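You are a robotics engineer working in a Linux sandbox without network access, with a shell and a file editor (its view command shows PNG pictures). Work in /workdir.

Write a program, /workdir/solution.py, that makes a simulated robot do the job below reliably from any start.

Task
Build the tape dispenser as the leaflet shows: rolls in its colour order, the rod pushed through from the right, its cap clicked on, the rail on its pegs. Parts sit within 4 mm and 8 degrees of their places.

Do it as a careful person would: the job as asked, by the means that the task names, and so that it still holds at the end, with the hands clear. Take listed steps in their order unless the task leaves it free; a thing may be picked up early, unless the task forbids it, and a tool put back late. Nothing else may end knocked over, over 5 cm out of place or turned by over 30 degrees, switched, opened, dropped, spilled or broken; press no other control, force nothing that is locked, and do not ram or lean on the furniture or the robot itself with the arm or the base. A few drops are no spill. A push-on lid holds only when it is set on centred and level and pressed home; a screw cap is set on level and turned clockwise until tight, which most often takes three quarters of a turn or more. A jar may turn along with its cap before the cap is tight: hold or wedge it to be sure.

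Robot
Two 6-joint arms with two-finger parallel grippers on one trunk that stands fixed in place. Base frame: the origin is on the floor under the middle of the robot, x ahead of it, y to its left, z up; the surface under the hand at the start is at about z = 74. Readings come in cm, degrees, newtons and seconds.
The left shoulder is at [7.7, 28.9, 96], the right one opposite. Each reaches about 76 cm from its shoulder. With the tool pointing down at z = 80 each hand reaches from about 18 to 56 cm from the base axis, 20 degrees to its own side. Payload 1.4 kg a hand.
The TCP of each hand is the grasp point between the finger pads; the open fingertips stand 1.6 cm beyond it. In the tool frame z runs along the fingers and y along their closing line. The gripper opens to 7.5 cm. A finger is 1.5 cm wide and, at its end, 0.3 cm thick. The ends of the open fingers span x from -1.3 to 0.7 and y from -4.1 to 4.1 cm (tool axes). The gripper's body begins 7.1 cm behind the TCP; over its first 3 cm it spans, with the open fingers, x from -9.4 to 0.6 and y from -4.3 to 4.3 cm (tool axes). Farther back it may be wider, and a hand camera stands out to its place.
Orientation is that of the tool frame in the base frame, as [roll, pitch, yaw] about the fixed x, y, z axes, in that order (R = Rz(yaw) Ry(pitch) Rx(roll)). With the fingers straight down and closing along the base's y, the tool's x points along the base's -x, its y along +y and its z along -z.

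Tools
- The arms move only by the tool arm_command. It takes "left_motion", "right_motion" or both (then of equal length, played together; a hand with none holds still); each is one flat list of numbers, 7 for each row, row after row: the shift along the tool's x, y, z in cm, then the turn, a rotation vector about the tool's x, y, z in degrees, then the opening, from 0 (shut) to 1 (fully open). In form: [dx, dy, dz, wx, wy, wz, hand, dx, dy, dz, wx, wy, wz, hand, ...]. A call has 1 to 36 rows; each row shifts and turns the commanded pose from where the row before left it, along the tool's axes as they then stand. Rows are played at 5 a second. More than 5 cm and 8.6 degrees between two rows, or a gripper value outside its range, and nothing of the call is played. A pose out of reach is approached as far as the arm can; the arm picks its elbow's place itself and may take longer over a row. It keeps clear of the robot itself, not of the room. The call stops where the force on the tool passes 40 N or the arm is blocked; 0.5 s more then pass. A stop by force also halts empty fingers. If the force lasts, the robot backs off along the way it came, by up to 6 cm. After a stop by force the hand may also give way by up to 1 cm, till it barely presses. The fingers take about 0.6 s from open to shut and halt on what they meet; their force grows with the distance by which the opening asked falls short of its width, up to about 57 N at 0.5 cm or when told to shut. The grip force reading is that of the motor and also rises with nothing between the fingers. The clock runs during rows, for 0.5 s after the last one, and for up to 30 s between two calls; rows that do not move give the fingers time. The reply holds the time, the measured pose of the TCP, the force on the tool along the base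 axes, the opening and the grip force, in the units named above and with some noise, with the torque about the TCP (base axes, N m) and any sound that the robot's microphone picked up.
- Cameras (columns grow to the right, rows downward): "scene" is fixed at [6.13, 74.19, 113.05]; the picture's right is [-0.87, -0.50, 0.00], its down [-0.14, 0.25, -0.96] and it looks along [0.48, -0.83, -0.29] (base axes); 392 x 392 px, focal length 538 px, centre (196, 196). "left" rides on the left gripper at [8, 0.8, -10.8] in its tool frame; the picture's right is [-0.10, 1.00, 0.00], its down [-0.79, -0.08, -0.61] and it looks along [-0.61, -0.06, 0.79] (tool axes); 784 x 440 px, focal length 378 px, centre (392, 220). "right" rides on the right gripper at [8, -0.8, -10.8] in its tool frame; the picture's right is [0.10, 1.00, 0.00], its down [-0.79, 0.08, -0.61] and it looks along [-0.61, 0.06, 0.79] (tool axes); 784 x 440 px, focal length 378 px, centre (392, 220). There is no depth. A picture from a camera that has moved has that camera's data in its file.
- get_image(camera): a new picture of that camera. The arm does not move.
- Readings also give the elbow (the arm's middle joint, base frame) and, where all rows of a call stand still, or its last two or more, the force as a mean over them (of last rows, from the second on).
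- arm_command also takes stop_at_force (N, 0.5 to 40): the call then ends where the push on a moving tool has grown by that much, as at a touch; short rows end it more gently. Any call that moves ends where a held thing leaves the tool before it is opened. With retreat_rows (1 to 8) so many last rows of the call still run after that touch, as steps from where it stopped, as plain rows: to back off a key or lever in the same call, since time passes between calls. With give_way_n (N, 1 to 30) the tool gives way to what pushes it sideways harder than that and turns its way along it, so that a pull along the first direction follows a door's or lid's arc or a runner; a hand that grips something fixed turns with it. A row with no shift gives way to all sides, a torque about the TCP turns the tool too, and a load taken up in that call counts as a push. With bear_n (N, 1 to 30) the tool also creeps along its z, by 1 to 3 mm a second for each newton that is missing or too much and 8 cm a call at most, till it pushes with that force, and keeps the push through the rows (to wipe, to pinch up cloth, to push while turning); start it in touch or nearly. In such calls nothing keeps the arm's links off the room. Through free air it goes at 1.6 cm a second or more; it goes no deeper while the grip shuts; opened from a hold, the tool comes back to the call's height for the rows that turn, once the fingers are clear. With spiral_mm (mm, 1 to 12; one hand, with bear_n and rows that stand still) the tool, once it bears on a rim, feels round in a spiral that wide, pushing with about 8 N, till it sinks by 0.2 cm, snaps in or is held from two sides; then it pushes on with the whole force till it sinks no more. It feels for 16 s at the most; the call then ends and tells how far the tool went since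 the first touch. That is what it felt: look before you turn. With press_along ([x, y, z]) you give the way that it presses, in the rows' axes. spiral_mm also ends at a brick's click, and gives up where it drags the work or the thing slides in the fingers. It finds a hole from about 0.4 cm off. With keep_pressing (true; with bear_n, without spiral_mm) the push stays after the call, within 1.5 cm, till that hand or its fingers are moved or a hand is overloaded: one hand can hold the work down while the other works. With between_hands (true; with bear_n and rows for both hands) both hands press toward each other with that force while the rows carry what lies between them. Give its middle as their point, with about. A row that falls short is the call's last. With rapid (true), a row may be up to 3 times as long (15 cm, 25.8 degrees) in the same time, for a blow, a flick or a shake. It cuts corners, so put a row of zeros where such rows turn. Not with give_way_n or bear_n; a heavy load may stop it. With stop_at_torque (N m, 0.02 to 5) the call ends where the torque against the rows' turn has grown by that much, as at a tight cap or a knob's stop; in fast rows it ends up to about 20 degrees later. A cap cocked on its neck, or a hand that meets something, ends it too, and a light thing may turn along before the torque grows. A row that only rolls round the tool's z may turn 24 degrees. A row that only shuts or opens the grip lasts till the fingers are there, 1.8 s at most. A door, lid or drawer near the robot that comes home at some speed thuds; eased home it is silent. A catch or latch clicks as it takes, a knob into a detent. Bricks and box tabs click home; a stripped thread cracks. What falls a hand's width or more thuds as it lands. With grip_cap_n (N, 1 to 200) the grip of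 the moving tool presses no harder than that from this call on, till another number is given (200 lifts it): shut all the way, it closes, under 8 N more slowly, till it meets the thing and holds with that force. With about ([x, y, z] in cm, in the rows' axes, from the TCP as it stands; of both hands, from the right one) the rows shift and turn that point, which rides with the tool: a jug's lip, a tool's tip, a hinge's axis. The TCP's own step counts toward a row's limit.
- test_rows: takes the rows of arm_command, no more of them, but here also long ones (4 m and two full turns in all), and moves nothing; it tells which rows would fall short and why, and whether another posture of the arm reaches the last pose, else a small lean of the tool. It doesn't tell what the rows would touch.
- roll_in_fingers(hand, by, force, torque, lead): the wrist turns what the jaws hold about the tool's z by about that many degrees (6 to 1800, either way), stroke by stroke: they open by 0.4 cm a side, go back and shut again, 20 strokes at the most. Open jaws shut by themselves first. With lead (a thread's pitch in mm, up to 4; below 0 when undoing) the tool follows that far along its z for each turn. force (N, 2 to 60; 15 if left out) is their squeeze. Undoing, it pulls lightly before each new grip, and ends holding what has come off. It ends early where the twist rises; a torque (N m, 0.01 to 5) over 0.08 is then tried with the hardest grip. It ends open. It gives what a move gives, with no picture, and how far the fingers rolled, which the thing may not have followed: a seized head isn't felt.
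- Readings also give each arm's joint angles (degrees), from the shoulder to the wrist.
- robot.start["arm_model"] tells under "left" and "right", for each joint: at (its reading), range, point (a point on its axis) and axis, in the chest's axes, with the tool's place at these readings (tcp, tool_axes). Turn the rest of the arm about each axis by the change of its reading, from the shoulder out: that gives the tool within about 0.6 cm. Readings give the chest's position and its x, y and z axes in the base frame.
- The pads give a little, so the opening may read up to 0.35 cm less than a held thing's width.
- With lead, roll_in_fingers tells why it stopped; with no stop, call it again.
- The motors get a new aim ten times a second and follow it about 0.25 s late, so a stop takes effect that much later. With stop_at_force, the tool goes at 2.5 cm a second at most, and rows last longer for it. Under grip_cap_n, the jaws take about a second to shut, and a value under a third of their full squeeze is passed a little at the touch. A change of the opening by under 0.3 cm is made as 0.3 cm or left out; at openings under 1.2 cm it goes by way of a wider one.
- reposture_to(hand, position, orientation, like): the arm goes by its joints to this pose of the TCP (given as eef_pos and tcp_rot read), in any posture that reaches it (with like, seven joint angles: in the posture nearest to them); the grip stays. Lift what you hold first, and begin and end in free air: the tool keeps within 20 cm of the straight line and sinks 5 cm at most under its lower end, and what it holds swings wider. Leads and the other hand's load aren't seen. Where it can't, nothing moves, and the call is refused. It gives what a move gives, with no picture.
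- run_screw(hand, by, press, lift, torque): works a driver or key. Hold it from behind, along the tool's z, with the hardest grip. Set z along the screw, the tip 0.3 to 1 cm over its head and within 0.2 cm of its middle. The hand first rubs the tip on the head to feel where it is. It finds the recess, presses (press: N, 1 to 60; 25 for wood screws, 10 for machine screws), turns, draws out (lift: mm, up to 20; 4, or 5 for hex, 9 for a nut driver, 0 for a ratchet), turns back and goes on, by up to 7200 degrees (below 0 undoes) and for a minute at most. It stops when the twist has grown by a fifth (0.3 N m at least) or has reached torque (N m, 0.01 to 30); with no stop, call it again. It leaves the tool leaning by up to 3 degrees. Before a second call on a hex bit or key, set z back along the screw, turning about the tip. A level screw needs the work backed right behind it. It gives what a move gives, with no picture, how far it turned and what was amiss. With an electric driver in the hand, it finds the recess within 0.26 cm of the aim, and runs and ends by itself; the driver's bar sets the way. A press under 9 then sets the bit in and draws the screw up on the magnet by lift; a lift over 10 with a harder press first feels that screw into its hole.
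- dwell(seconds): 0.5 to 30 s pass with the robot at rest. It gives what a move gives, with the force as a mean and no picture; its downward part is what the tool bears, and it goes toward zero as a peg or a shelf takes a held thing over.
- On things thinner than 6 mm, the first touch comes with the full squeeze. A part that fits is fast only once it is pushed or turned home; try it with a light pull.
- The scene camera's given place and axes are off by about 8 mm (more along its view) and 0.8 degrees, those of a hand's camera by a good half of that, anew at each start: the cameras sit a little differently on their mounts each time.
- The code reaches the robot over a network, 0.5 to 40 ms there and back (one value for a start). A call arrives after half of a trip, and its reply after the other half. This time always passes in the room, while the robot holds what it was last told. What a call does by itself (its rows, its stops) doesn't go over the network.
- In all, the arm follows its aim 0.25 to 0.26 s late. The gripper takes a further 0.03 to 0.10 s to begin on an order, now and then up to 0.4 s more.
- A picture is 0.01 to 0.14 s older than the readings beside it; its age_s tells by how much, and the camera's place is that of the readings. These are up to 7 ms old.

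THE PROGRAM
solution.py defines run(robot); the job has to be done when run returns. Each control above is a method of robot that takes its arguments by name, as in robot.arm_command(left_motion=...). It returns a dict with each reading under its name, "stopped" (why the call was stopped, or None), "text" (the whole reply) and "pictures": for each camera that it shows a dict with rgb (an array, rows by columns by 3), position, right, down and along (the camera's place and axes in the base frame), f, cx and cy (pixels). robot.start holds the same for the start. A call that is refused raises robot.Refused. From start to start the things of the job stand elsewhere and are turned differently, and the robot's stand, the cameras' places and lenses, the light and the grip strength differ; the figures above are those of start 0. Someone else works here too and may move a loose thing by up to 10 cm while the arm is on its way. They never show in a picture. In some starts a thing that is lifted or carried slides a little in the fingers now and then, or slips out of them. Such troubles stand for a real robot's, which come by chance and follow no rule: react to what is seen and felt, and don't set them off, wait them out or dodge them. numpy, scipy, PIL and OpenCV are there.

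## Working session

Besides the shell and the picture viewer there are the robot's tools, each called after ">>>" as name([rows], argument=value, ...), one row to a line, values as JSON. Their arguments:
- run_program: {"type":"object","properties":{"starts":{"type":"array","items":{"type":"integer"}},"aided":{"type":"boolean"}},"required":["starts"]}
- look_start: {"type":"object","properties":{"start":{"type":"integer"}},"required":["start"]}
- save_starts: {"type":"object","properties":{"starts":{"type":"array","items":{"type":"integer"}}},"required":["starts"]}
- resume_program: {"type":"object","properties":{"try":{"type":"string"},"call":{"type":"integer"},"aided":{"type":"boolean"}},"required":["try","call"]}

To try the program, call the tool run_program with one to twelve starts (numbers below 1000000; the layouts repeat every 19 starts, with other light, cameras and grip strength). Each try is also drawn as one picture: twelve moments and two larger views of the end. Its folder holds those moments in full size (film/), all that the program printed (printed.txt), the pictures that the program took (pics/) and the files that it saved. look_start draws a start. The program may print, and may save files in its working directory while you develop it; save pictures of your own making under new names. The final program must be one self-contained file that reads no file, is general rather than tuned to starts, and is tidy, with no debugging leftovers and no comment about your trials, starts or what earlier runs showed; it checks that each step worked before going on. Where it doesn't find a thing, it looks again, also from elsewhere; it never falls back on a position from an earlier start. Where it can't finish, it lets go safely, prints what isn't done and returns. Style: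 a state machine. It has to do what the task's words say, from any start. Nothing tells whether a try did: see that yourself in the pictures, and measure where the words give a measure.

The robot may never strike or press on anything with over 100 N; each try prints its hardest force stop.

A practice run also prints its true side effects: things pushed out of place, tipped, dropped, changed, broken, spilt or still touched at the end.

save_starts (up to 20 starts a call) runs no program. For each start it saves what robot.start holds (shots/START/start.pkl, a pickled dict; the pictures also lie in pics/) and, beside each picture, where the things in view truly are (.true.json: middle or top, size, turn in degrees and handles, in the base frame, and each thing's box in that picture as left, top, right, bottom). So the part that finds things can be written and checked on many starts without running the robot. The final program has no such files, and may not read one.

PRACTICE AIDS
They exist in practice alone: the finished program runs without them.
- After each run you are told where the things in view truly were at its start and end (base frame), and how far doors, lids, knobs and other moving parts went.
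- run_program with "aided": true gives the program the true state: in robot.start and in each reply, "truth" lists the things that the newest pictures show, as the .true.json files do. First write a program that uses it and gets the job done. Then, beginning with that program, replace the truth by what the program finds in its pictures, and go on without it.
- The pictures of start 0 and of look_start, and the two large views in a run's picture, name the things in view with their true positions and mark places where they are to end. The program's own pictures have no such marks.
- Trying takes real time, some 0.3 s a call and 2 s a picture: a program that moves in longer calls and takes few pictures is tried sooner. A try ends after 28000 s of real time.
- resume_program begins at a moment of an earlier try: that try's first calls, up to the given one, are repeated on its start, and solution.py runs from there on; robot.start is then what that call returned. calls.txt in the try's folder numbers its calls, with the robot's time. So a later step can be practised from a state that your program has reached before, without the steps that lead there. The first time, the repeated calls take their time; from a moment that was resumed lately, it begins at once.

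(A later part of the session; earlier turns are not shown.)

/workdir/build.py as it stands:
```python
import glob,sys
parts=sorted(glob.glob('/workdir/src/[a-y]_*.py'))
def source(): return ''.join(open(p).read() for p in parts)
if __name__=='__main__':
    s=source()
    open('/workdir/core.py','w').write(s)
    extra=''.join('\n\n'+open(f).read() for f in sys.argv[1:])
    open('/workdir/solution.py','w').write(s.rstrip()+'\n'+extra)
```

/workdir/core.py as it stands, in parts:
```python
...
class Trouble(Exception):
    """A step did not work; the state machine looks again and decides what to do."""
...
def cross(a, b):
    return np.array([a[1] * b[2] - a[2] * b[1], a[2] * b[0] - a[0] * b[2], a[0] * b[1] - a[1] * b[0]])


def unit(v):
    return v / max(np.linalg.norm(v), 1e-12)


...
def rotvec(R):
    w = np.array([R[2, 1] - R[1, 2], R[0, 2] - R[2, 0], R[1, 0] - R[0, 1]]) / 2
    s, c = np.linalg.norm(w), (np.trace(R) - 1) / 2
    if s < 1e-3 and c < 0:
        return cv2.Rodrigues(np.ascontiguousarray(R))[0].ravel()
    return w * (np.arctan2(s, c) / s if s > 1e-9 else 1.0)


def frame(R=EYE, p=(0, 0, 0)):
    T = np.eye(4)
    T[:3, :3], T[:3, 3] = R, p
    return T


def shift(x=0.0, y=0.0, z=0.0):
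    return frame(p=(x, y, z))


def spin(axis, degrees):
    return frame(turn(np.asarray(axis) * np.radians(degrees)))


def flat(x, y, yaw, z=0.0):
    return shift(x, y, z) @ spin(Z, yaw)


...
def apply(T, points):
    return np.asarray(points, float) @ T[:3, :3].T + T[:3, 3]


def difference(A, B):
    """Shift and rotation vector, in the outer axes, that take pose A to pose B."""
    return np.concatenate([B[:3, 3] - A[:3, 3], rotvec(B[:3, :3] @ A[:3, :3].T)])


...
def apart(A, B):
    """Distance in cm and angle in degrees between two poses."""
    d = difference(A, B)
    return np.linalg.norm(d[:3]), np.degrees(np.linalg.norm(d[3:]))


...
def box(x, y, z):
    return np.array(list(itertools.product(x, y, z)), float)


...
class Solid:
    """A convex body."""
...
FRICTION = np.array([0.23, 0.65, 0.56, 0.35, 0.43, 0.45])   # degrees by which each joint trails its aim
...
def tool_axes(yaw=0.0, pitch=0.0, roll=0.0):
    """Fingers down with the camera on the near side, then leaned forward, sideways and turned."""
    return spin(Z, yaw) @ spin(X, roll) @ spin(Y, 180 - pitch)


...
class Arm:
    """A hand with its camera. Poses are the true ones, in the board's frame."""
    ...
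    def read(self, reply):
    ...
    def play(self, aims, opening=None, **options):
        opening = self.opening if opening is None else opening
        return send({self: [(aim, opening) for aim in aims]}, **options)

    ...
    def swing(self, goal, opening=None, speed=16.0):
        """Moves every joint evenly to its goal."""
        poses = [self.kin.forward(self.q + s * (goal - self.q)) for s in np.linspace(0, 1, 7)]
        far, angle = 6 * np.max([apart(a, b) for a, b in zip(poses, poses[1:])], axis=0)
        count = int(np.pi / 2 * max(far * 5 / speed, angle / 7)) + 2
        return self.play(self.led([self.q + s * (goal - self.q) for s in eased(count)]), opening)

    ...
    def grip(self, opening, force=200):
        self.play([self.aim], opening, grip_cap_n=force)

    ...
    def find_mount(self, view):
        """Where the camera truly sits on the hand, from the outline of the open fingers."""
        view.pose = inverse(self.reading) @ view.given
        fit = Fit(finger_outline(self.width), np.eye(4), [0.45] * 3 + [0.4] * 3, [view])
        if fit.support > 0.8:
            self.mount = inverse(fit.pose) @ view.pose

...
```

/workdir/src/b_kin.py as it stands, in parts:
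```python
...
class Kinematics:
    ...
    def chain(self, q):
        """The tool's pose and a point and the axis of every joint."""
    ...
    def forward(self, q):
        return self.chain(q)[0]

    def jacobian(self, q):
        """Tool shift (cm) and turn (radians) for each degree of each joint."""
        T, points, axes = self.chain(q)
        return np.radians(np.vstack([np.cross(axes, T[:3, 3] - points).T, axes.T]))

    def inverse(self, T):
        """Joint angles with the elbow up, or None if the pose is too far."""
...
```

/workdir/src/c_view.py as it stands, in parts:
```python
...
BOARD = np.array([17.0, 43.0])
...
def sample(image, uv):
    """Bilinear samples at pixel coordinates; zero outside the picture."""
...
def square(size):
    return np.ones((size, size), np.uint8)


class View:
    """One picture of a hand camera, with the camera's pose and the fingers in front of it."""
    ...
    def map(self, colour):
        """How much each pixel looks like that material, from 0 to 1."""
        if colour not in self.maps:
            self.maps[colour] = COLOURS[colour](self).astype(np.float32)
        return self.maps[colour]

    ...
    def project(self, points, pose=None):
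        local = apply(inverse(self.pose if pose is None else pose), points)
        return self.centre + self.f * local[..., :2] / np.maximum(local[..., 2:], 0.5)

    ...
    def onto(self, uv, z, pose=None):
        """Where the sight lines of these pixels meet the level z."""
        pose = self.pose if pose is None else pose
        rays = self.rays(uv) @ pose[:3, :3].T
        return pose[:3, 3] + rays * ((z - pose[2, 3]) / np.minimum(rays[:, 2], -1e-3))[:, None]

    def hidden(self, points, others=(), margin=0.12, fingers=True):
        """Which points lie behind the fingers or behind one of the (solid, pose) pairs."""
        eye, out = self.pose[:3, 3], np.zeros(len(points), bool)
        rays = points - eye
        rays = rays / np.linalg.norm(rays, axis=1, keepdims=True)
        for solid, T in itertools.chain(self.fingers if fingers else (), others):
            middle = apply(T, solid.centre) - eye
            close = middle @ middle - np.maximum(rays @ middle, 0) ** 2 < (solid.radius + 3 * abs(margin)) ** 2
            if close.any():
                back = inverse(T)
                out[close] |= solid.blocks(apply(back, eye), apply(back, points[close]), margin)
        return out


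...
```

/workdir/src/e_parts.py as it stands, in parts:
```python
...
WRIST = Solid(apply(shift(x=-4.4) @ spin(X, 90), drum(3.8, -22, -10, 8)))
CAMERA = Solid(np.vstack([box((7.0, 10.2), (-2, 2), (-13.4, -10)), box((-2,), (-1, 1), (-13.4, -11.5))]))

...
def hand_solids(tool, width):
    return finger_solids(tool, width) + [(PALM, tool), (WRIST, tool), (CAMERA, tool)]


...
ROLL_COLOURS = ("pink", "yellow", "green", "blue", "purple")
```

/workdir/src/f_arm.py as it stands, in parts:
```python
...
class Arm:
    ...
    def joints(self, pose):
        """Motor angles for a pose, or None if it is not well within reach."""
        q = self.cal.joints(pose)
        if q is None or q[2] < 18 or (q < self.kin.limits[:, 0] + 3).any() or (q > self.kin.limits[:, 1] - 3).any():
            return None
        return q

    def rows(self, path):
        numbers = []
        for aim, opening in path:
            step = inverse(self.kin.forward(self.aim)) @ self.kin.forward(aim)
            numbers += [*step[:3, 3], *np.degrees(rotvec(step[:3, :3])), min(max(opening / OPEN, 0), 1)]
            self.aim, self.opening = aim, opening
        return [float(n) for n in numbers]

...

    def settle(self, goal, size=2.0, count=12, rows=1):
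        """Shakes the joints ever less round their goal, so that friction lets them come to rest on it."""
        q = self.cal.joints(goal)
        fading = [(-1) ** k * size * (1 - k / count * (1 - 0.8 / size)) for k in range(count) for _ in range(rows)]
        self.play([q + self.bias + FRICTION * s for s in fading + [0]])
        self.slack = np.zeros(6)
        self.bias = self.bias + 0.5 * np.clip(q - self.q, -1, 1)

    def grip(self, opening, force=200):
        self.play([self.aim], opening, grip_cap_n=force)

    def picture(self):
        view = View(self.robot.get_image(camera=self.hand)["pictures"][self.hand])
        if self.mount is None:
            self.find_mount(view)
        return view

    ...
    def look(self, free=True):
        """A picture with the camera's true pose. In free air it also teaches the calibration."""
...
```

```bash
cd /workdir && cat > x1.py <<'E'
import pickle,time
np.set_printoptions(precision=2,suppress=True,linewidth=200)
def run(robot):
    a=Arm(robot,'left');a.find_mount(View(robot.start['pictures']['left']))
    r=robot.reposture_to(hand='left',position=[30,20,100],orientation=[180,-5,180]);a.read(r);a.aim=a.kin.inverse(shift(30,20,100)@spin(Z,180)@spin(Y,-5)@spin(X,180))
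    a.grip(0)
    rng=np.random.default_rng(0)
    rms=lambda E:np.sqrt((np.array(E)**2).mean(0))
    def quiet(q):
        J=a.kin.jacobian(q)[:3]*FRICTION
        S=np.array([(1,)+s for s in itertools.product((1,-1),repeat=5)]);return S[np.linalg.norm(S@J.T,axis=1).argmin()]
    D={}
    for name in(('ap',1.5,3),('ap',1.0,2),('ap',0.8,1),('ap',1.0,5),('di',2,12),('di',2.5,16),('di',1.6,10)):
        E=[[],[],[]];Q=[[],[],[]]
        for k in range(6):
            T=shift(*(np.array([33,10,88])+rng.uniform(-6,6,3)*[1,1,.3]))@tool_axes(-90,20);q=a.kin.inverse(T)
            a.bias=np.zeros(6);a.swing(q);s=quiet(q)*rng.choice([1,-1]);b=np.zeros(6)
            for rep in range(3):
                if name[0]=='ap':
                    d,n=name[1:]
                    a.play([q+b-s*(d+FRICTION)]*2+[q+b-s*d*(1-(i+1)/n)+s*FRICTION for i in range(n)]+[q+b+s*FRICTION])
                else:
                    size,count=name[1:]
                    a.play([q+b+s*FRICTION*(-1)**i*(size-(size-0.8)*i/count) for i in range(count)]+[q+b])
                e=a.q-q;Q[rep].append(e*(s if name[0]=='ap' else 1));E[rep].append(difference(T,a.reading)[:3]*10);b=b-e*(0.8 if rep==0 else 0.5)
        print(name,'mm',*[rms(e) for e in E],'q mean',np.mean(Q[0],0),'sd',np.std(Q[0],0),'last',rms(Q[2]));D[name]=(E,Q)
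    t=a.reply['time'];p=a.reply['left_eef_pos'];o=a.reply['left_tcp_rot']
    r=robot.reposture_to(hand='left',position=p,orientation=o);print(r['time']-t,np.array(r['left_eef_pos'])-p)
E
python3 build.py x1.py
```

```text
(no output)
```

>>> run_program(starts=[7])

```text
start 7: the program ran to its end; ended at 364 s after 171 calls; force stops 0; side effects: none; picture: runs/010_start7/film.png
truly, at the start (base frame, cm): dispenser base middle [38.0, -2.9, 76.8], turned -90.0 degrees; divider middle [40.5, 34.1, 78.5], turned -90.0 degrees; divider middle [40.5, 30.1, 78.5], turned -90.0 degrees; divider middle [40.6, 26.1, 78.5], turned -90.0 degrees; divider middle [40.6, 22.1, 78.5], turned -90.0 degrees; divider middle [40.6, 18.1, 78.5], turned -90.0 degrees; divider middle [40.6, 14.1, 78.5], turned -90.0 degrees; washi tape middle [27.4, -31.7, 77.2], turned -180.0 degrees; washi tape middle [27.4, -42.9, 77.2], turned -180.0 degrees; washi tape middle [27.3, -20.5, 77.2], turned -180.0 degrees; washi tape middle [27.4, -37.3, 77.2], turned -180.0 degrees; washi tape middle [27.3, -26.1, 77.2], turned -180.0 degrees; dispenser rod middle [45.4, -31.1, 76.2], turned -91.0 degrees; front rail middle [29.2, -2.7, 76.3], turned 92.0 degrees; end cap middle [27.6, 18.0, 76.2], turned -90.0 degrees; blue project board middle [32.7, -4.5, 75.1], turned -90.0 degrees
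truly, at the end (base frame, cm): dispenser base middle [38.0, -2.9, 76.8], turned -90.0 degrees; divider middle [40.5, 34.1, 78.5], turned -90.0 degrees; divider middle [40.5, 30.1, 78.5], turned -90.0 degrees; divider middle [40.6, 26.1, 78.5], turned -90.0 degrees; divider middle [40.6, 22.1, 78.5], turned -90.0 degrees; divider middle [40.6, 18.1, 78.5], turned -90.0 degrees; divider middle [40.6, 14.1, 78.5], turned -90.0 degrees; washi tape middle [27.4, -31.7, 77.2], turned -180.0 degrees; washi tape middle [27.4, -42.9, 77.2], turned -180.0 degrees; washi tape middle [27.3, -20.5, 77.2], turned -180.0 degrees; washi tape middle [27.4, -37.3, 77.2], turned -180.0 degrees; washi tape middle [27.3, -26.1, 77.2], turned -180.0 degrees; dispenser rod middle [45.4, -31.1, 76.2], turned -91.0 degrees; front rail middle [29.2, -2.7, 76.3], turned 92.0 degrees; end cap middle [27.6, 18.0, 76.2], turned -90.0 degrees; blue project board middle [32.7, -4.5, 75.1], turned -90.0 degrees
('ap', 1.5, 3) mm [0.45 1.05 1.37] [0.42 0.41 0.52] [0.54 0.57 0.73] q mean [-0.07 -0.09  0.13  0.08  0.01  0.06] sd [0.1  0.21 0.2  0.22 0.09 0.18] last [0.1  0.16 0.21 0.14 0.11 0.19]
('ap', 1.0, 2) mm [0.97 1.44 1.03] [0.67 0.56 0.49] [0.65 0.52 0.6 ] q mean [-0.14 -0.05 -0.09 -0.03  0.03  0.  ] sd [0.25 0.09 0.3  0.24 0.19 0.34] last [0.1  0.14 0.25 0.27 0.13 0.18]
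('ap', 0.8, 1) mm [1.39 0.96 1.38] [0.49 0.46 0.52] [0.56 0.52 0.64] q mean [-0.13 -0.13 -0.12  0.05  0.08  0.06] sd [0.12 0.27 0.23 0.26 0.05 0.23] last [0.14 0.16 0.18 0.24 0.13 0.13]
('ap', 1.0, 5) mm [0.67 1.35 1.07] [0.73 0.68 0.55] [0.28 0.66 0.69] q mean [-0.09 -0.01 -0.03 -0.    0.03 -0.14] sd [0.24 0.14 0.27 0.23 0.19 0.47] last [0.15 0.13 0.2  0.19 0.16 0.2 ]
('di', 2, 12) mm [0.63 2.28 1.47] [0.44 0.84 0.5 ] [0.59 0.54 0.28] q mean [-0.32 -0.03  0.34  0.06 -0.2  -0.78] sd [0.15 0.1  0.23 0.2  0.1  0.07] last [0.08 0.09 0.09 0.13 0.09 0.15]
('di', 2.5, 16) mm [1.28 2.36 0.82] [0.78 0.85 0.58] [0.62 0.82 0.39] q mean [-0.32 -0.16  0.27  0.29 -0.3  -0.77] sd [0.19 0.11 0.1  0.19 0.11 0.1 ] last [0.13 0.13 0.17 0.26 0.1  0.17]
('di', 1.6, 10) mm [1.89 2.88 0.38] [0.6  1.05 0.72] [0.8  0.34 0.31] q mean [-0.31 -0.29  0.39  0.39 -0.26 -0.86] sd [0.17 0.17 0.2  0.23 0.13 0.16] last [0.05 0.13 0.12 0.12 0.11 0.1 ]
0.7000000000000455 [0.03 0.04 0.  ]
```

```bash
cd /workdir && python3 - <<'E'
s=open('src/f_arm.py').read()
a=s.index('    def settle(');b=s.index('    def grip(')
s=s[:a]+'''    def settle(self, goal, tolerance=0.1, tries=3):
        """Shakes the joints ever less round their goal, so that friction lets them come to rest on it."""
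        q = self.cal.joints(goal)
        if q is None:
            raise Trouble("a pose is out of reach")
        shakes = FRICTION * np.array([(1, *signs) for signs in itertools.product((1, -1), repeat=5)])
        shake = shakes[np.linalg.norm(shakes @ self.kin.jacobian(q)[:3].T, axis=1).argmin()]
        for attempt in range(tries):
            self.play(self.ramp_to(q + self.bias) + [q + self.bias + shake * (-1) ** k * (2 - k / 10) for k in range(12)]
                      + [q + self.bias])
            self.slack = np.zeros(6)
            self.bias = self.bias + (0.5 if attempt else 0.75) * np.clip(q - self.q, -2, 2)
            far, angle = apart(self.pose, goal)
            if far < tolerance and angle < 4 * tolerance:
                break

    def ramp_to(self, aim):
        far, angle = apart(self.kin.forward(self.aim), self.kin.forward(aim))
        count = int(max(far, angle / 2)) + 1
        return [self.aim + (aim - self.aim) * (k + 1) / count for k in range(count)]

'''+s[b:]
s=s.replace('''    def rows(self, path):''','''    def strain(self, q):
        """How awkward a posture is: 0 when easy, about 1 near a limit."""
        room = np.minimum(q - self.kin.limits[:, 0], self.kin.limits[:, 1] - q)
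        return (np.maximum(1 - room / 20, 0) ** 2).sum() + max((55 - q[2]) / 37, 0) ** 2

    def solids(self, q=None, width=None):
        """The hand and the forearm."""
        q = self.q if q is None else q
        tool, points, axes = self.kin.chain(q)
        along = unit(points[3] - points[2])
        forearm = inverse(tool) @ frame(np.array([along, axes[2], cross(along, axes[2])]).T, points[3])
        pose = self.cal.pose(q, self.slack)
        return hand_solids(pose, self.width if width is None else width) + [(FOREARM, pose @ forearm)]

    def rows(self, path):''')
open('src/f_arm.py','w').write(s)
s=open('src/e_parts.py').read()
s=s.replace("CAMERA = Solid","FOREARM = Solid(box((-26, 4), (-4, 4), (-5, 5)))\nCAMERA = Solid")
open('src/e_parts.py','w').write(s)
s=open('src/c_view.py').read()
s=s.replace('''    def hidden(self''','''    def clear(self):
        """The pixels that the hands do not cover."""
        if "clear" not in self.maps:
            mask = np.ones(self.raw.shape[:2], np.uint8)
            for solid, T in self.fingers:
                points = apply(T, solid.points)
                if apply(inverse(self.pose), points)[:, 2].max() > 2:
                    cv2.fillConvexPoly(mask, cv2.convexHull(self.project(points).clip(-9999, 9999).astype(np.int32)), 0)
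            self.maps["clear"] = cv2.erode(mask, square(11)).astype(np.float32)
        return self.maps["clear"]

    def hidden(self''')
open('src/c_view.py','w').write(s)
E
cat > src/g_find.py <<'E'
# ---------------------------------------------------------------- finding things

CELL = 0.5


def occupancy(views, points, colour):
    """For each point: it has that colour in the pictures that see it, and none shows the mat behind it."""
    total, count, empty = np.zeros((3, len(points)), np.float32)
    for view in views:
        uv = view.project(points)
        seen = sample(view.clear(), uv) * ((points - view.pose[:3, 3]) @ view.pose[:3, 2] > 3)
        total += seen * sample(view.map(colour), uv)
        empty = np.maximum(empty, seen * sample(view.map("mat"), uv))
        count += seen
    return total / np.maximum(count, 1) * (1 - empty)


def template(shape, rest):
    """Weighted probes (point, colour, weight) inside and round a shape that lies in a resting pose."""
    probes = []
    for solid, colour in zip(shape.solids, shape.colours):
        points = apply(rest, solid.points)
        low, high = points.min(0), points.max(0)
        xs, ys, zs = (np.linspace(a, b, 2 * int(np.clip((b - a) / 1.5, 1, 7)) + 1)[1::2] for a, b in zip(low, high))
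        inside = box(xs, ys, zs)
        inside[:, :2] += (inside[:, :2] - (low + high)[:2] / 2) * 0.1
        zs = zs[len(zs) // 2:]
        around = np.vstack([box((low[0] - 1, high[0] + 1), ys, zs), box(xs, (low[1] - 1, high[1] + 1), zs)])
        probes += [(p, colour, 1 / len(inside)) for p in inside] + [(p, colour, -0.8 / len(around)) for p in around]
    return probes


def candidates(views, shape, rest, yaws, count):
    """The likeliest poses of a shape that rests somewhere on the board, best first."""
    xs, ys = (np.arange(-half - 2, half + 2, CELL) for half in BOARD)
    plane, layers, pad = box(xs, ys, (0,)), {}, 30
    probes = template(shape, rest)
    for point, colour, _ in probes:
        key = colour, round(point[2] / CELL)
        if key not in layers:
            layers[key] = np.pad(occupancy(views, plane + key[1] * CELL * Z, colour).reshape(len(xs), len(ys)), pad)
    scores = np.zeros((len(yaws), len(xs), len(ys)), np.float32)
    for score, yaw in zip(scores, yaws):
        cells = np.rint(apply(spin(Z, yaw), [p for p, _, _ in probes]) / CELL).astype(int)
        for (i, j, k), (_, colour, weight) in zip(cells + [pad, pad, 0], probes):
            score += weight / len(shape.colours) * layers[colour, k][i:i + len(xs), j:j + len(ys)]
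    best, found = scores.max(0), []
    while len(found) < count and best.max() > 0.15:
        i, j = np.unravel_index(best.argmax(), best.shape)
        found.append(flat(xs[i], ys[j], yaws[scores[:, i, j].argmax()]) @ rest)
        best[max(i - 3, 0):i + 4, max(j - 3, 0):j + 4] = 0
    return found


def leaflet_orders(view):
    """The colour orders, left to right, of the rows of five rolls that the leaflet shows in a picture."""
    u, v = np.meshgrid(np.arange(view.size[0]), np.arange(view.size[1]))
    ground = view.onto(np.c_[u.ravel(), v.ravel()], 0).reshape(*u.shape, 3)
    paper = cv2.blur(view.map("white"), (61, 61)) > 0.25
    region = (ground[..., 0] > BOARD[0] + 3) & paper & (view.clear() > 0)
    patches = []
    for colour in ROLL_COLOURS:
        mask = cv2.morphologyEx(((view.map(colour) > 0.5) & region).astype(np.uint8), cv2.MORPH_CLOSE, square(3))
        _, _, stats, centres = cv2.connectedComponentsWithStats(cv2.morphologyEx(mask, cv2.MORPH_OPEN, square(3)))
        patches.append([centres[i + 1] for i in np.argsort(-stats[1:, 4])[:5] if stats[i + 1, 4] > 25])
    orders = []
    for row in map(np.array, itertools.product(*patches)):
        if np.ptp(row, axis=0).max() < 160:
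            rays = view.rays(row) @ view.pose[:3, :3].T
            order = np.argsort(-np.arctan2(rays[:, 1], rays[:, 0]))
            steps = np.diff(row[order], axis=0)
            if np.linalg.norm(steps - steps.mean(0), axis=1).max() < 0.4 * np.linalg.norm(steps.mean(0)):
                orders.append(tuple(ROLL_COLOURS[i] for i in order))
    return orders


E
cat > x2.py <<'E'
import pickle,time
np.set_printoptions(precision=2,suppress=True,linewidth=200)
def run(robot):
    arms=[Arm(robot,h) for h in('left','right')];V=[]
    for a in arms:
        a.find_mount(View(robot.start['pictures'][a.hand]));print(a.mount is not None)
    print(arms[0].kin.limits.T,arms[0].kin.wrist_in_tool)
    for a in arms:
        a.swing(a.kin.inverse(shift(28,24*a.side,101)@tool_axes(0,-5)),0.0)
    for a in arms:
        v=a.look();V.append(v);print(a.hand,v.fixed,a.cal.value[18:])
    for a in arms:
        for x,y,z,yaw,pitch in((-8,26,22,0,-10),(-8,8,24,0,-10),(2,14,22,-45,0),(0,30,18,-85,10),(-5,30,24,0,0)):
            T=shift(x,y*a.side,z)@tool_axes(yaw*a.side,pitch);q=a.joints(T)
            if q is None: print('no',x,y);continue
            why=a.swing(q);v=a.look();v.fingers+=arms[1-arms.index(a)].solids();V.append(v);print(a.hand,why,v.fixed,a.cal.rest[:3],leaflet_orders(v))
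    pickle.dump([(v.raw.astype(np.uint8),v.f,v.pose,v.fixed,v.fingers) for v in V],open('views.pkl','wb'),protocol=4) if 0 else None
    pickle.dump([dict(rgb=v.raw.astype(np.uint8),f=v.f,pose=v.pose,fixed=v.fixed,tool=v.tool) for v in V],open('views.pkl','wb'))
    a=arms[0]
    if abs(a.cal.value[18]-33.3)<0.9:
      for yaw,pitch in((0,0),(0,25),(-90,0),(-90,30),(180-1e-3,0),(-135,0)):
        out=[]
        for y in(-5,5,15,25,35):
            far=shift(32,y,80)@tool_axes(yaw,pitch);here=a.kin.forward(a.aim);s=inverse(here)@far
            rows=[*s[:3,3],*np.degrees(rotvec(s[:3,:3])),1]
            for k in range(20): rows+=[*(far[:3,:3].T@[-1,0,0]),0,0,0,1]
            t=robot.test_rows(left_motion=[float(r) for r in rows])['text']
            import re
            m=re.search(r'\(row (\d+): ([^;]*)',t);out.append((33-int(m.group(1)),m.group(2)[-12:]) if m else None)
        print(yaw,pitch,out)
E
python3 build.py x2.py
```

```text
(no output)
```

>>> run_program(starts=[11,0,5,8])

```text
start 11: the program ran to its end; ended at 32 s after 50 calls; force stops 0; side effects: none; picture: runs/011_start11/film.png
truly, at the start (base frame, cm): dispenser base middle [38.6, 6.0, 76.8], turned -90.0 degrees; divider middle [41.3, 43.0, 78.5], turned -90.0 degrees; divider middle [41.3, 39.0, 78.5], turned -90.0 degrees; divider middle [41.3, 35.0, 78.5], turned -90.0 degrees; divider middle [41.3, 31.0, 78.5], turned -90.0 degrees; divider middle [41.3, 27.0, 78.5], turned -90.0 degrees; divider middle [41.3, 23.0, 78.5], turned -90.0 degrees; washi tape middle [27.7, -22.7, 77.2], turned -180.0 degrees; washi tape middle [27.7, -33.9, 77.2], turned -180.0 degrees; washi tape middle [27.8, -11.5, 77.2], turned -180.0 degrees; washi tape middle [27.7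, -28.3, 77.2], turned -180.0 degrees; washi tape middle [27.8, -17.1, 77.2], turned -180.0 degrees; dispenser rod middle [45.7, -22.2, 76.2], turned -91.0 degrees; front rail middle [23.0, 17.5, 76.3], turned -81.0 degrees; end cap middle [28.3, 27.0, 76.2], turned -90.0 degrees; blue project board middle [33.3, 4.5, 75.1], turned -90.0 degrees
truly, at the end (base frame, cm): dispenser base middle [38.6, 6.0, 76.8], turned -90.0 degrees; divider middle [41.3, 43.0, 78.5], turned -90.0 degrees; divider middle [41.3, 39.0, 78.5], turned -90.0 degrees; divider middle [41.3, 35.0, 78.5], turned -90.0 degrees; divider middle [41.3, 31.0, 78.5], turned -90.0 degrees; divider middle [41.3, 27.0, 78.5], turned -90.0 degrees; divider middle [41.3, 23.0, 78.5], turned -90.0 degrees; washi tape middle [27.7, -22.7, 77.2], turned -180.0 degrees; washi tape middle [27.7, -33.9, 77.2], turned -180.0 degrees; washi tape middle [27.8, -11.5, 77.2], turned -180.0 degrees; washi tape middle [27.7, -28.3, 77.2], turned -180.0 degrees; washi tape middle [27.8, -17.1, 77.2], turned -180.0 degrees; dispenser rod middle [45.7, -22.2, 76.2], turned -91.0 degrees; front rail middle [23.0, 17.5, 76.3], turned -81.0 degrees; end cap middle [28.3, 27.0, 76.2], turned -90.0 degrees; blue project board middle [33.3, 4.5, 75.1], turned -90.0 degrees
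True
True
[[-148.  -88.    2.  -88.    2. -118.]
 [ 173.  118.  175.   88.  178.  118.]] [ -4.41   0.   -16.63]
left True [33.72  3.96 74.76  1.3 ]
right True [35.18  4.71 74.89  0.29]
left None True [-0.01 -0.06 -0.05] []
left None True [ 0.05  0.03 -0.05] []
left None True [ 0.05 -0.    0.07] [('pink', 'yellow', 'green', 'blue', 'purple')]
left None True [-0.04 -0.04  0.03] [('pink', 'yellow', 'green', 'blue', 'purple')]
left None True [0.03 0.01 0.07] [('pink', 'yellow', 'green', 'blue', 'purple')]
right None True [ 0.04 -0.02 -0.08] []
no -8 8
no 2 14
right None True [-0.03 -0.01  0.05] []
right None True [ 0.05 -0.02  0.05] [('pink', 'yellow', 'green', 'blue', 'purple')]
0 0 [(16, "robot's body"), (16, "robot's body"), (16, "robot's body"), (20, "robot's body"), (17, "robot's body")]
0 25 [(28, "robot's body"), (28, "robot's body"), (28, "robot's body"), (28, "robot's body"), (28, "robot's body")]
-90 0 [(18, "robot's body"), (18, "robot's body"), (18, "robot's body"), (18, "robot's body"), (18, "robot's body")]
-90 30 [(19, "robot's body"), (19, "robot's body"), (19, "robot's body"), (19, "robot's body"), (25, 'he shoulder)')]
179.999 0 [(32, 'he shoulder)'), (32, 'he shoulder)'), (32, 'he shoulder)'), (32, 'he shoulder)'), (32, 'he shoulder)')]
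-135 0 [(24, "robot's body"), (24, "robot's body"), (24, "robot's body"), (24, "robot's body"), (32, 'he shoulder)')]

start 0: the program ran to its end; ended at 27 s after 16 calls; force stops 0; side effects: none; picture: runs/011_start0/film.png
truly, at the start (base frame, cm): dispenser base middle [50.5, 1.6, 76.8], turned -95.0 degrees; divider middle [48.8, 33.8, 78.5], turned -89.0 degrees; divider middle [48.9, 29.8, 78.5], turned -89.0 degrees; divider middle [48.9, 25.8, 78.5], turned -89.0 degrees; divider middle [49.0, 21.8, 78.5], turned -89.0 degrees; divider middle [49.0, 17.8, 78.5], turned -89.0 degrees; divider middle [49.0, 13.8, 78.5], turned -89.0 degrees; washi tape middle [36.0, -32.1, 77.2], turned -176.0 degrees; washi tape middle [36.1, -43.3, 77.2], turned -176.0 degrees; washi tape middle [35.9, -20.9, 77.2], turned -176.0 degrees; washi tape middle [36.0, -37.7, 77.2], turned -176.0 degrees; washi tape middle [35.9, -26.5, 77.2], turned -176.0 degrees; dispenser rod middle [54.0, -31.4, 76.2], turned -96.0 degrees; front rail middle [37.8, 2.1, 76.3], turned 106.0 degrees; end cap middle [36.0, 17.6, 76.2], turned -89.0 degrees; blue project board middle [41.2, -4.8, 75.1], turned -89.0 degrees
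truly, at the end (base frame, cm): dispenser base middle [50.5, 1.6, 76.8], turned -95.0 degrees; divider middle [48.8, 33.8, 78.5], turned -89.0 degrees; divider middle [48.9, 29.8, 78.5], turned -89.0 degrees; divider middle [48.9, 25.8, 78.5], turned -89.0 degrees; divider middle [49.0, 21.8, 78.5], turned -89.0 degrees; divider middle [49.0, 17.8, 78.5], turned -89.0 degrees; divider middle [49.0, 13.8, 78.5], turned -89.0 degrees; washi tape middle [36.0, -32.1, 77.2], turned -176.0 degrees; washi tape middle [36.1, -43.3, 77.2], turned -176.0 degrees; washi tape middle [35.9, -20.9, 77.2], turned -176.0 degrees; washi tape middle [36.0, -37.7, 77.2], turned -176.0 degrees; washi tape middle [35.9, -26.5, 77.2], turned -176.0 degrees; dispenser rod middle [54.0, -31.4, 76.2], turned -96.0 degrees; front rail middle [37.8, 2.1, 76.3], turned 106.0 degrees; end cap middle [36.0, 17.6, 76.2], turned -89.0 degrees; blue project board middle [41.2, -4.8, 75.1], turned -89.0 degrees
True
True
[[-148.  -88.    2.  -88.    2. -118.]
 [ 173.  118.  175.   88.  178.  118.]] [ -4.4    0.01 -16.63]
left True [39.85 -4.73 74.86 -1.88]
right False [36.   0.  74.8  0. ]
left None True [ 0.03 -0.08 -0.04] []
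no -8 8
no 2 14
left None True [-0.02 -0.06  0.04] []
left None True [0.02 0.   0.07] [('pink', 'yellow', 'green', 'blue', 'purple')]
right None True [-0.03  0.03 -0.01] []
no -8 8
no 2 14
right None True [0.02 0.05 0.01] [('pink', 'yellow', 'green', 'blue', 'purple'), ('pink', 'yellow', 'green', 'blue', 'purple')]
right None True [-0.02 -0.01  0.07] []

start 5: the program ran to its end; ended at 26 s after 14 calls; force stops 0; side effects: none; picture: runs/011_start5/film.png
truly, at the start (base frame, cm): dispenser base middle [49.4, 2.8, 76.8], turned -178.0 degrees; divider middle [49.0, 33.1, 78.5], turned -89.0 degrees; divider middle [49.1, 29.1, 78.5], turned -89.0 degrees; divider middle [49.2, 25.1, 78.5], turned -89.0 degrees; divider middle [49.2, 21.1, 78.5], turned -89.0 degrees; divider middle [49.3, 17.1, 78.5], turned -89.0 degrees; divider middle [49.4, 13.1, 78.5], turned -89.0 degrees; washi tape middle [36.8, -32.9, 77.2], turned -175.0 degrees; washi tape middle [37.0, -44.0, 77.2], turned -175.0 degrees; washi tape middle [36.6, -21.7, 77.2], turned -175.0 degrees; washi tape middle [36.9, -38.4, 77.2], turned -175.0 degrees; washi tape middle [36.7, -27.3, 77.2], turned -175.0 degrees; dispenser rod middle [54.8, -32.0, 76.2], turned -94.0 degrees; front rail middle [32.9, -9.7, 76.3], turned -89.0 degrees; end cap middle [36.3, 16.8, 76.2], turned -89.0 degrees; blue project board middle [41.7, -5.5, 75.1], turned -89.0 degrees
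truly, at the end (base frame, cm): dispenser base middle [49.4, 2.8, 76.8], turned -178.0 degrees; divider middle [49.0, 33.1, 78.5], turned -89.0 degrees; divider middle [49.1, 29.1, 78.5], turned -89.0 degrees; divider middle [49.2, 25.1, 78.5], turned -89.0 degrees; divider middle [49.2, 21.1, 78.5], turned -89.0 degrees; divider middle [49.3, 17.1, 78.5], turned -89.0 degrees; divider middle [49.4, 13.1, 78.5], turned -89.0 degrees; washi tape middle [36.8, -32.9, 77.2], turned -175.0 degrees; washi tape middle [37.0, -44.0, 77.2], turned -175.0 degrees; washi tape middle [36.6, -21.7, 77.2], turned -175.0 degrees; washi tape middle [36.9, -38.4, 77.2], turned -175.0 degrees; washi tape middle [36.7, -27.3, 77.2], turned -175.0 degrees; dispenser rod middle [54.8, -32.0, 76.2], turned -94.0 degrees; front rail middle [32.9, -9.7, 76.3], turned -89.0 degrees; end cap middle [36.3, 16.8, 76.2], turned -89.0 degrees; blue project board middle [41.7, -5.5, 75.1], turned -89.0 degrees
True
True
[[-148.  -88.    2.  -88.    2. -118.]
 [ 173.  118.  175.   88.  178.  118.]] [ -4.4    0.   -16.63]
left True [41.09 -5.65 74.94 -2.4 ]
right False [36.   0.  74.8  0. ]
no -8 26
no -8 8
no 2 14
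left None True [-0.09 -0.06 -0.04] []
left None True [0.03 0.   0.03] []
right None True [-0.03  0.03 -0.01] []
no -8 8
no 2 14
right None True [-0.03  0.04  0.04] [('pink', 'yellow', 'green', 'blue', 'purple')]
right None True [-0.03  0.01  0.07] []

start 8: the program ran to its end; ended at 29 s after 20 calls; force stops 0; side effects: none; picture: runs/011_start8/film.png
truly, at the start (base frame, cm): dispenser base middle [34.9, 4.6, 76.8], turned 97.0 degrees; divider middle [39.3, 38.8, 78.5], turned -88.0 degrees; divider middle [39.4, 34.8, 78.5], turned -88.0 degrees; divider middle [39.5, 30.8, 78.5], turned -88.0 degrees; divider middle [39.6, 26.8, 78.5], turned -88.0 degrees; divider middle [39.7, 22.8, 78.5], turned -88.0 degrees; divider middle [39.8, 18.8, 78.5], turned -88.0 degrees; washi tape middle [27.5, -27.2, 77.2], turned -177.0 degrees; washi tape middle [27.8, -38.4, 77.2], turned -177.0 degrees; washi tape middle [27.2, -16.0, 77.2], turned -177.0 degrees; washi tape middle [27.7, -32.8, 77.2], turned -177.0 degrees; washi tape middle [27.4, -21.6, 77.2], turned -177.0 degrees; dispenser rod middle [45.5, -26.2, 76.2], turned -90.0 degrees; front rail middle [21.7, 11.1, 76.3], turned 61.0 degrees; end cap middle [26.7, 22.5, 76.2], turned -88.0 degrees; blue project board middle [32.3, 0.1, 75.1], turned -88.0 degrees
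truly, at the end (base frame, cm): dispenser base middle [34.9, 4.6, 76.8], turned 97.0 degrees; divider middle [39.3, 38.8, 78.5], turned -88.0 degrees; divider middle [39.4, 34.8, 78.5], turned -88.0 degrees; divider middle [39.5, 30.8, 78.5], turned -88.0 degrees; divider middle [39.6, 26.8, 78.5], turned -88.0 degrees; divider middle [39.7, 22.8, 78.5], turned -88.0 degrees; divider middle [39.8, 18.8, 78.5], turned -88.0 degrees; washi tape middle [27.5, -27.2, 77.2], turned -177.0 degrees; washi tape middle [27.8, -38.4, 77.2], turned -177.0 degrees; washi tape middle [27.2, -16.0, 77.2], turned -177.0 degrees; washi tape middle [27.7, -32.8, 77.2], turned -177.0 degrees; washi tape middle [27.4, -21.6, 77.2], turned -177.0 degrees; dispenser rod middle [45.5, -26.2, 76.2], turned -90.0 degrees; front rail middle [21.7, 11.1, 76.3], turned 61.0 degrees; end cap middle [26.7, 22.5, 76.2], turned -88.0 degrees; blue project board middle [32.3, 0.1, 75.1], turned -88.0 degrees
True
True
[[-148.  -88.    2.  -88.    2. -118.]
 [ 173.  118.  175.   88.  178.  118.]] [ -4.4    0.01 -16.63]
left False [36.   0.  74.8  0. ]
right True [34.03  0.35 74.8  -0.79]
left None False [0. 0. 0.] []
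no -8 8
left None False [0. 0. 0.] []
left None False [0. 0. 0.] []
left None False [0. 0. 0.] [('pink', 'yellow', 'green', 'blue', 'purple'), ('pink', 'yellow', 'green', 'blue', 'purple')]
right None True [ 0.03  0.02 -0.05] []
no -8 8
right None True [ 0.04 -0.01 -0.01] [('pink', 'yellow', 'green', 'blue', 'purple')]
right None True [-0.03  0.03  0.02] [('pink', 'yellow', 'green', 'blue', 'purple'), ('pink', 'yellow', 'green', 'blue', 'purple')]
right None True [0.04 0.04 0.09] [('pink', 'yellow', 'green', 'blue', 'purple'), ('pink', 'yellow', 'green', 'blue', 'purple')]
```

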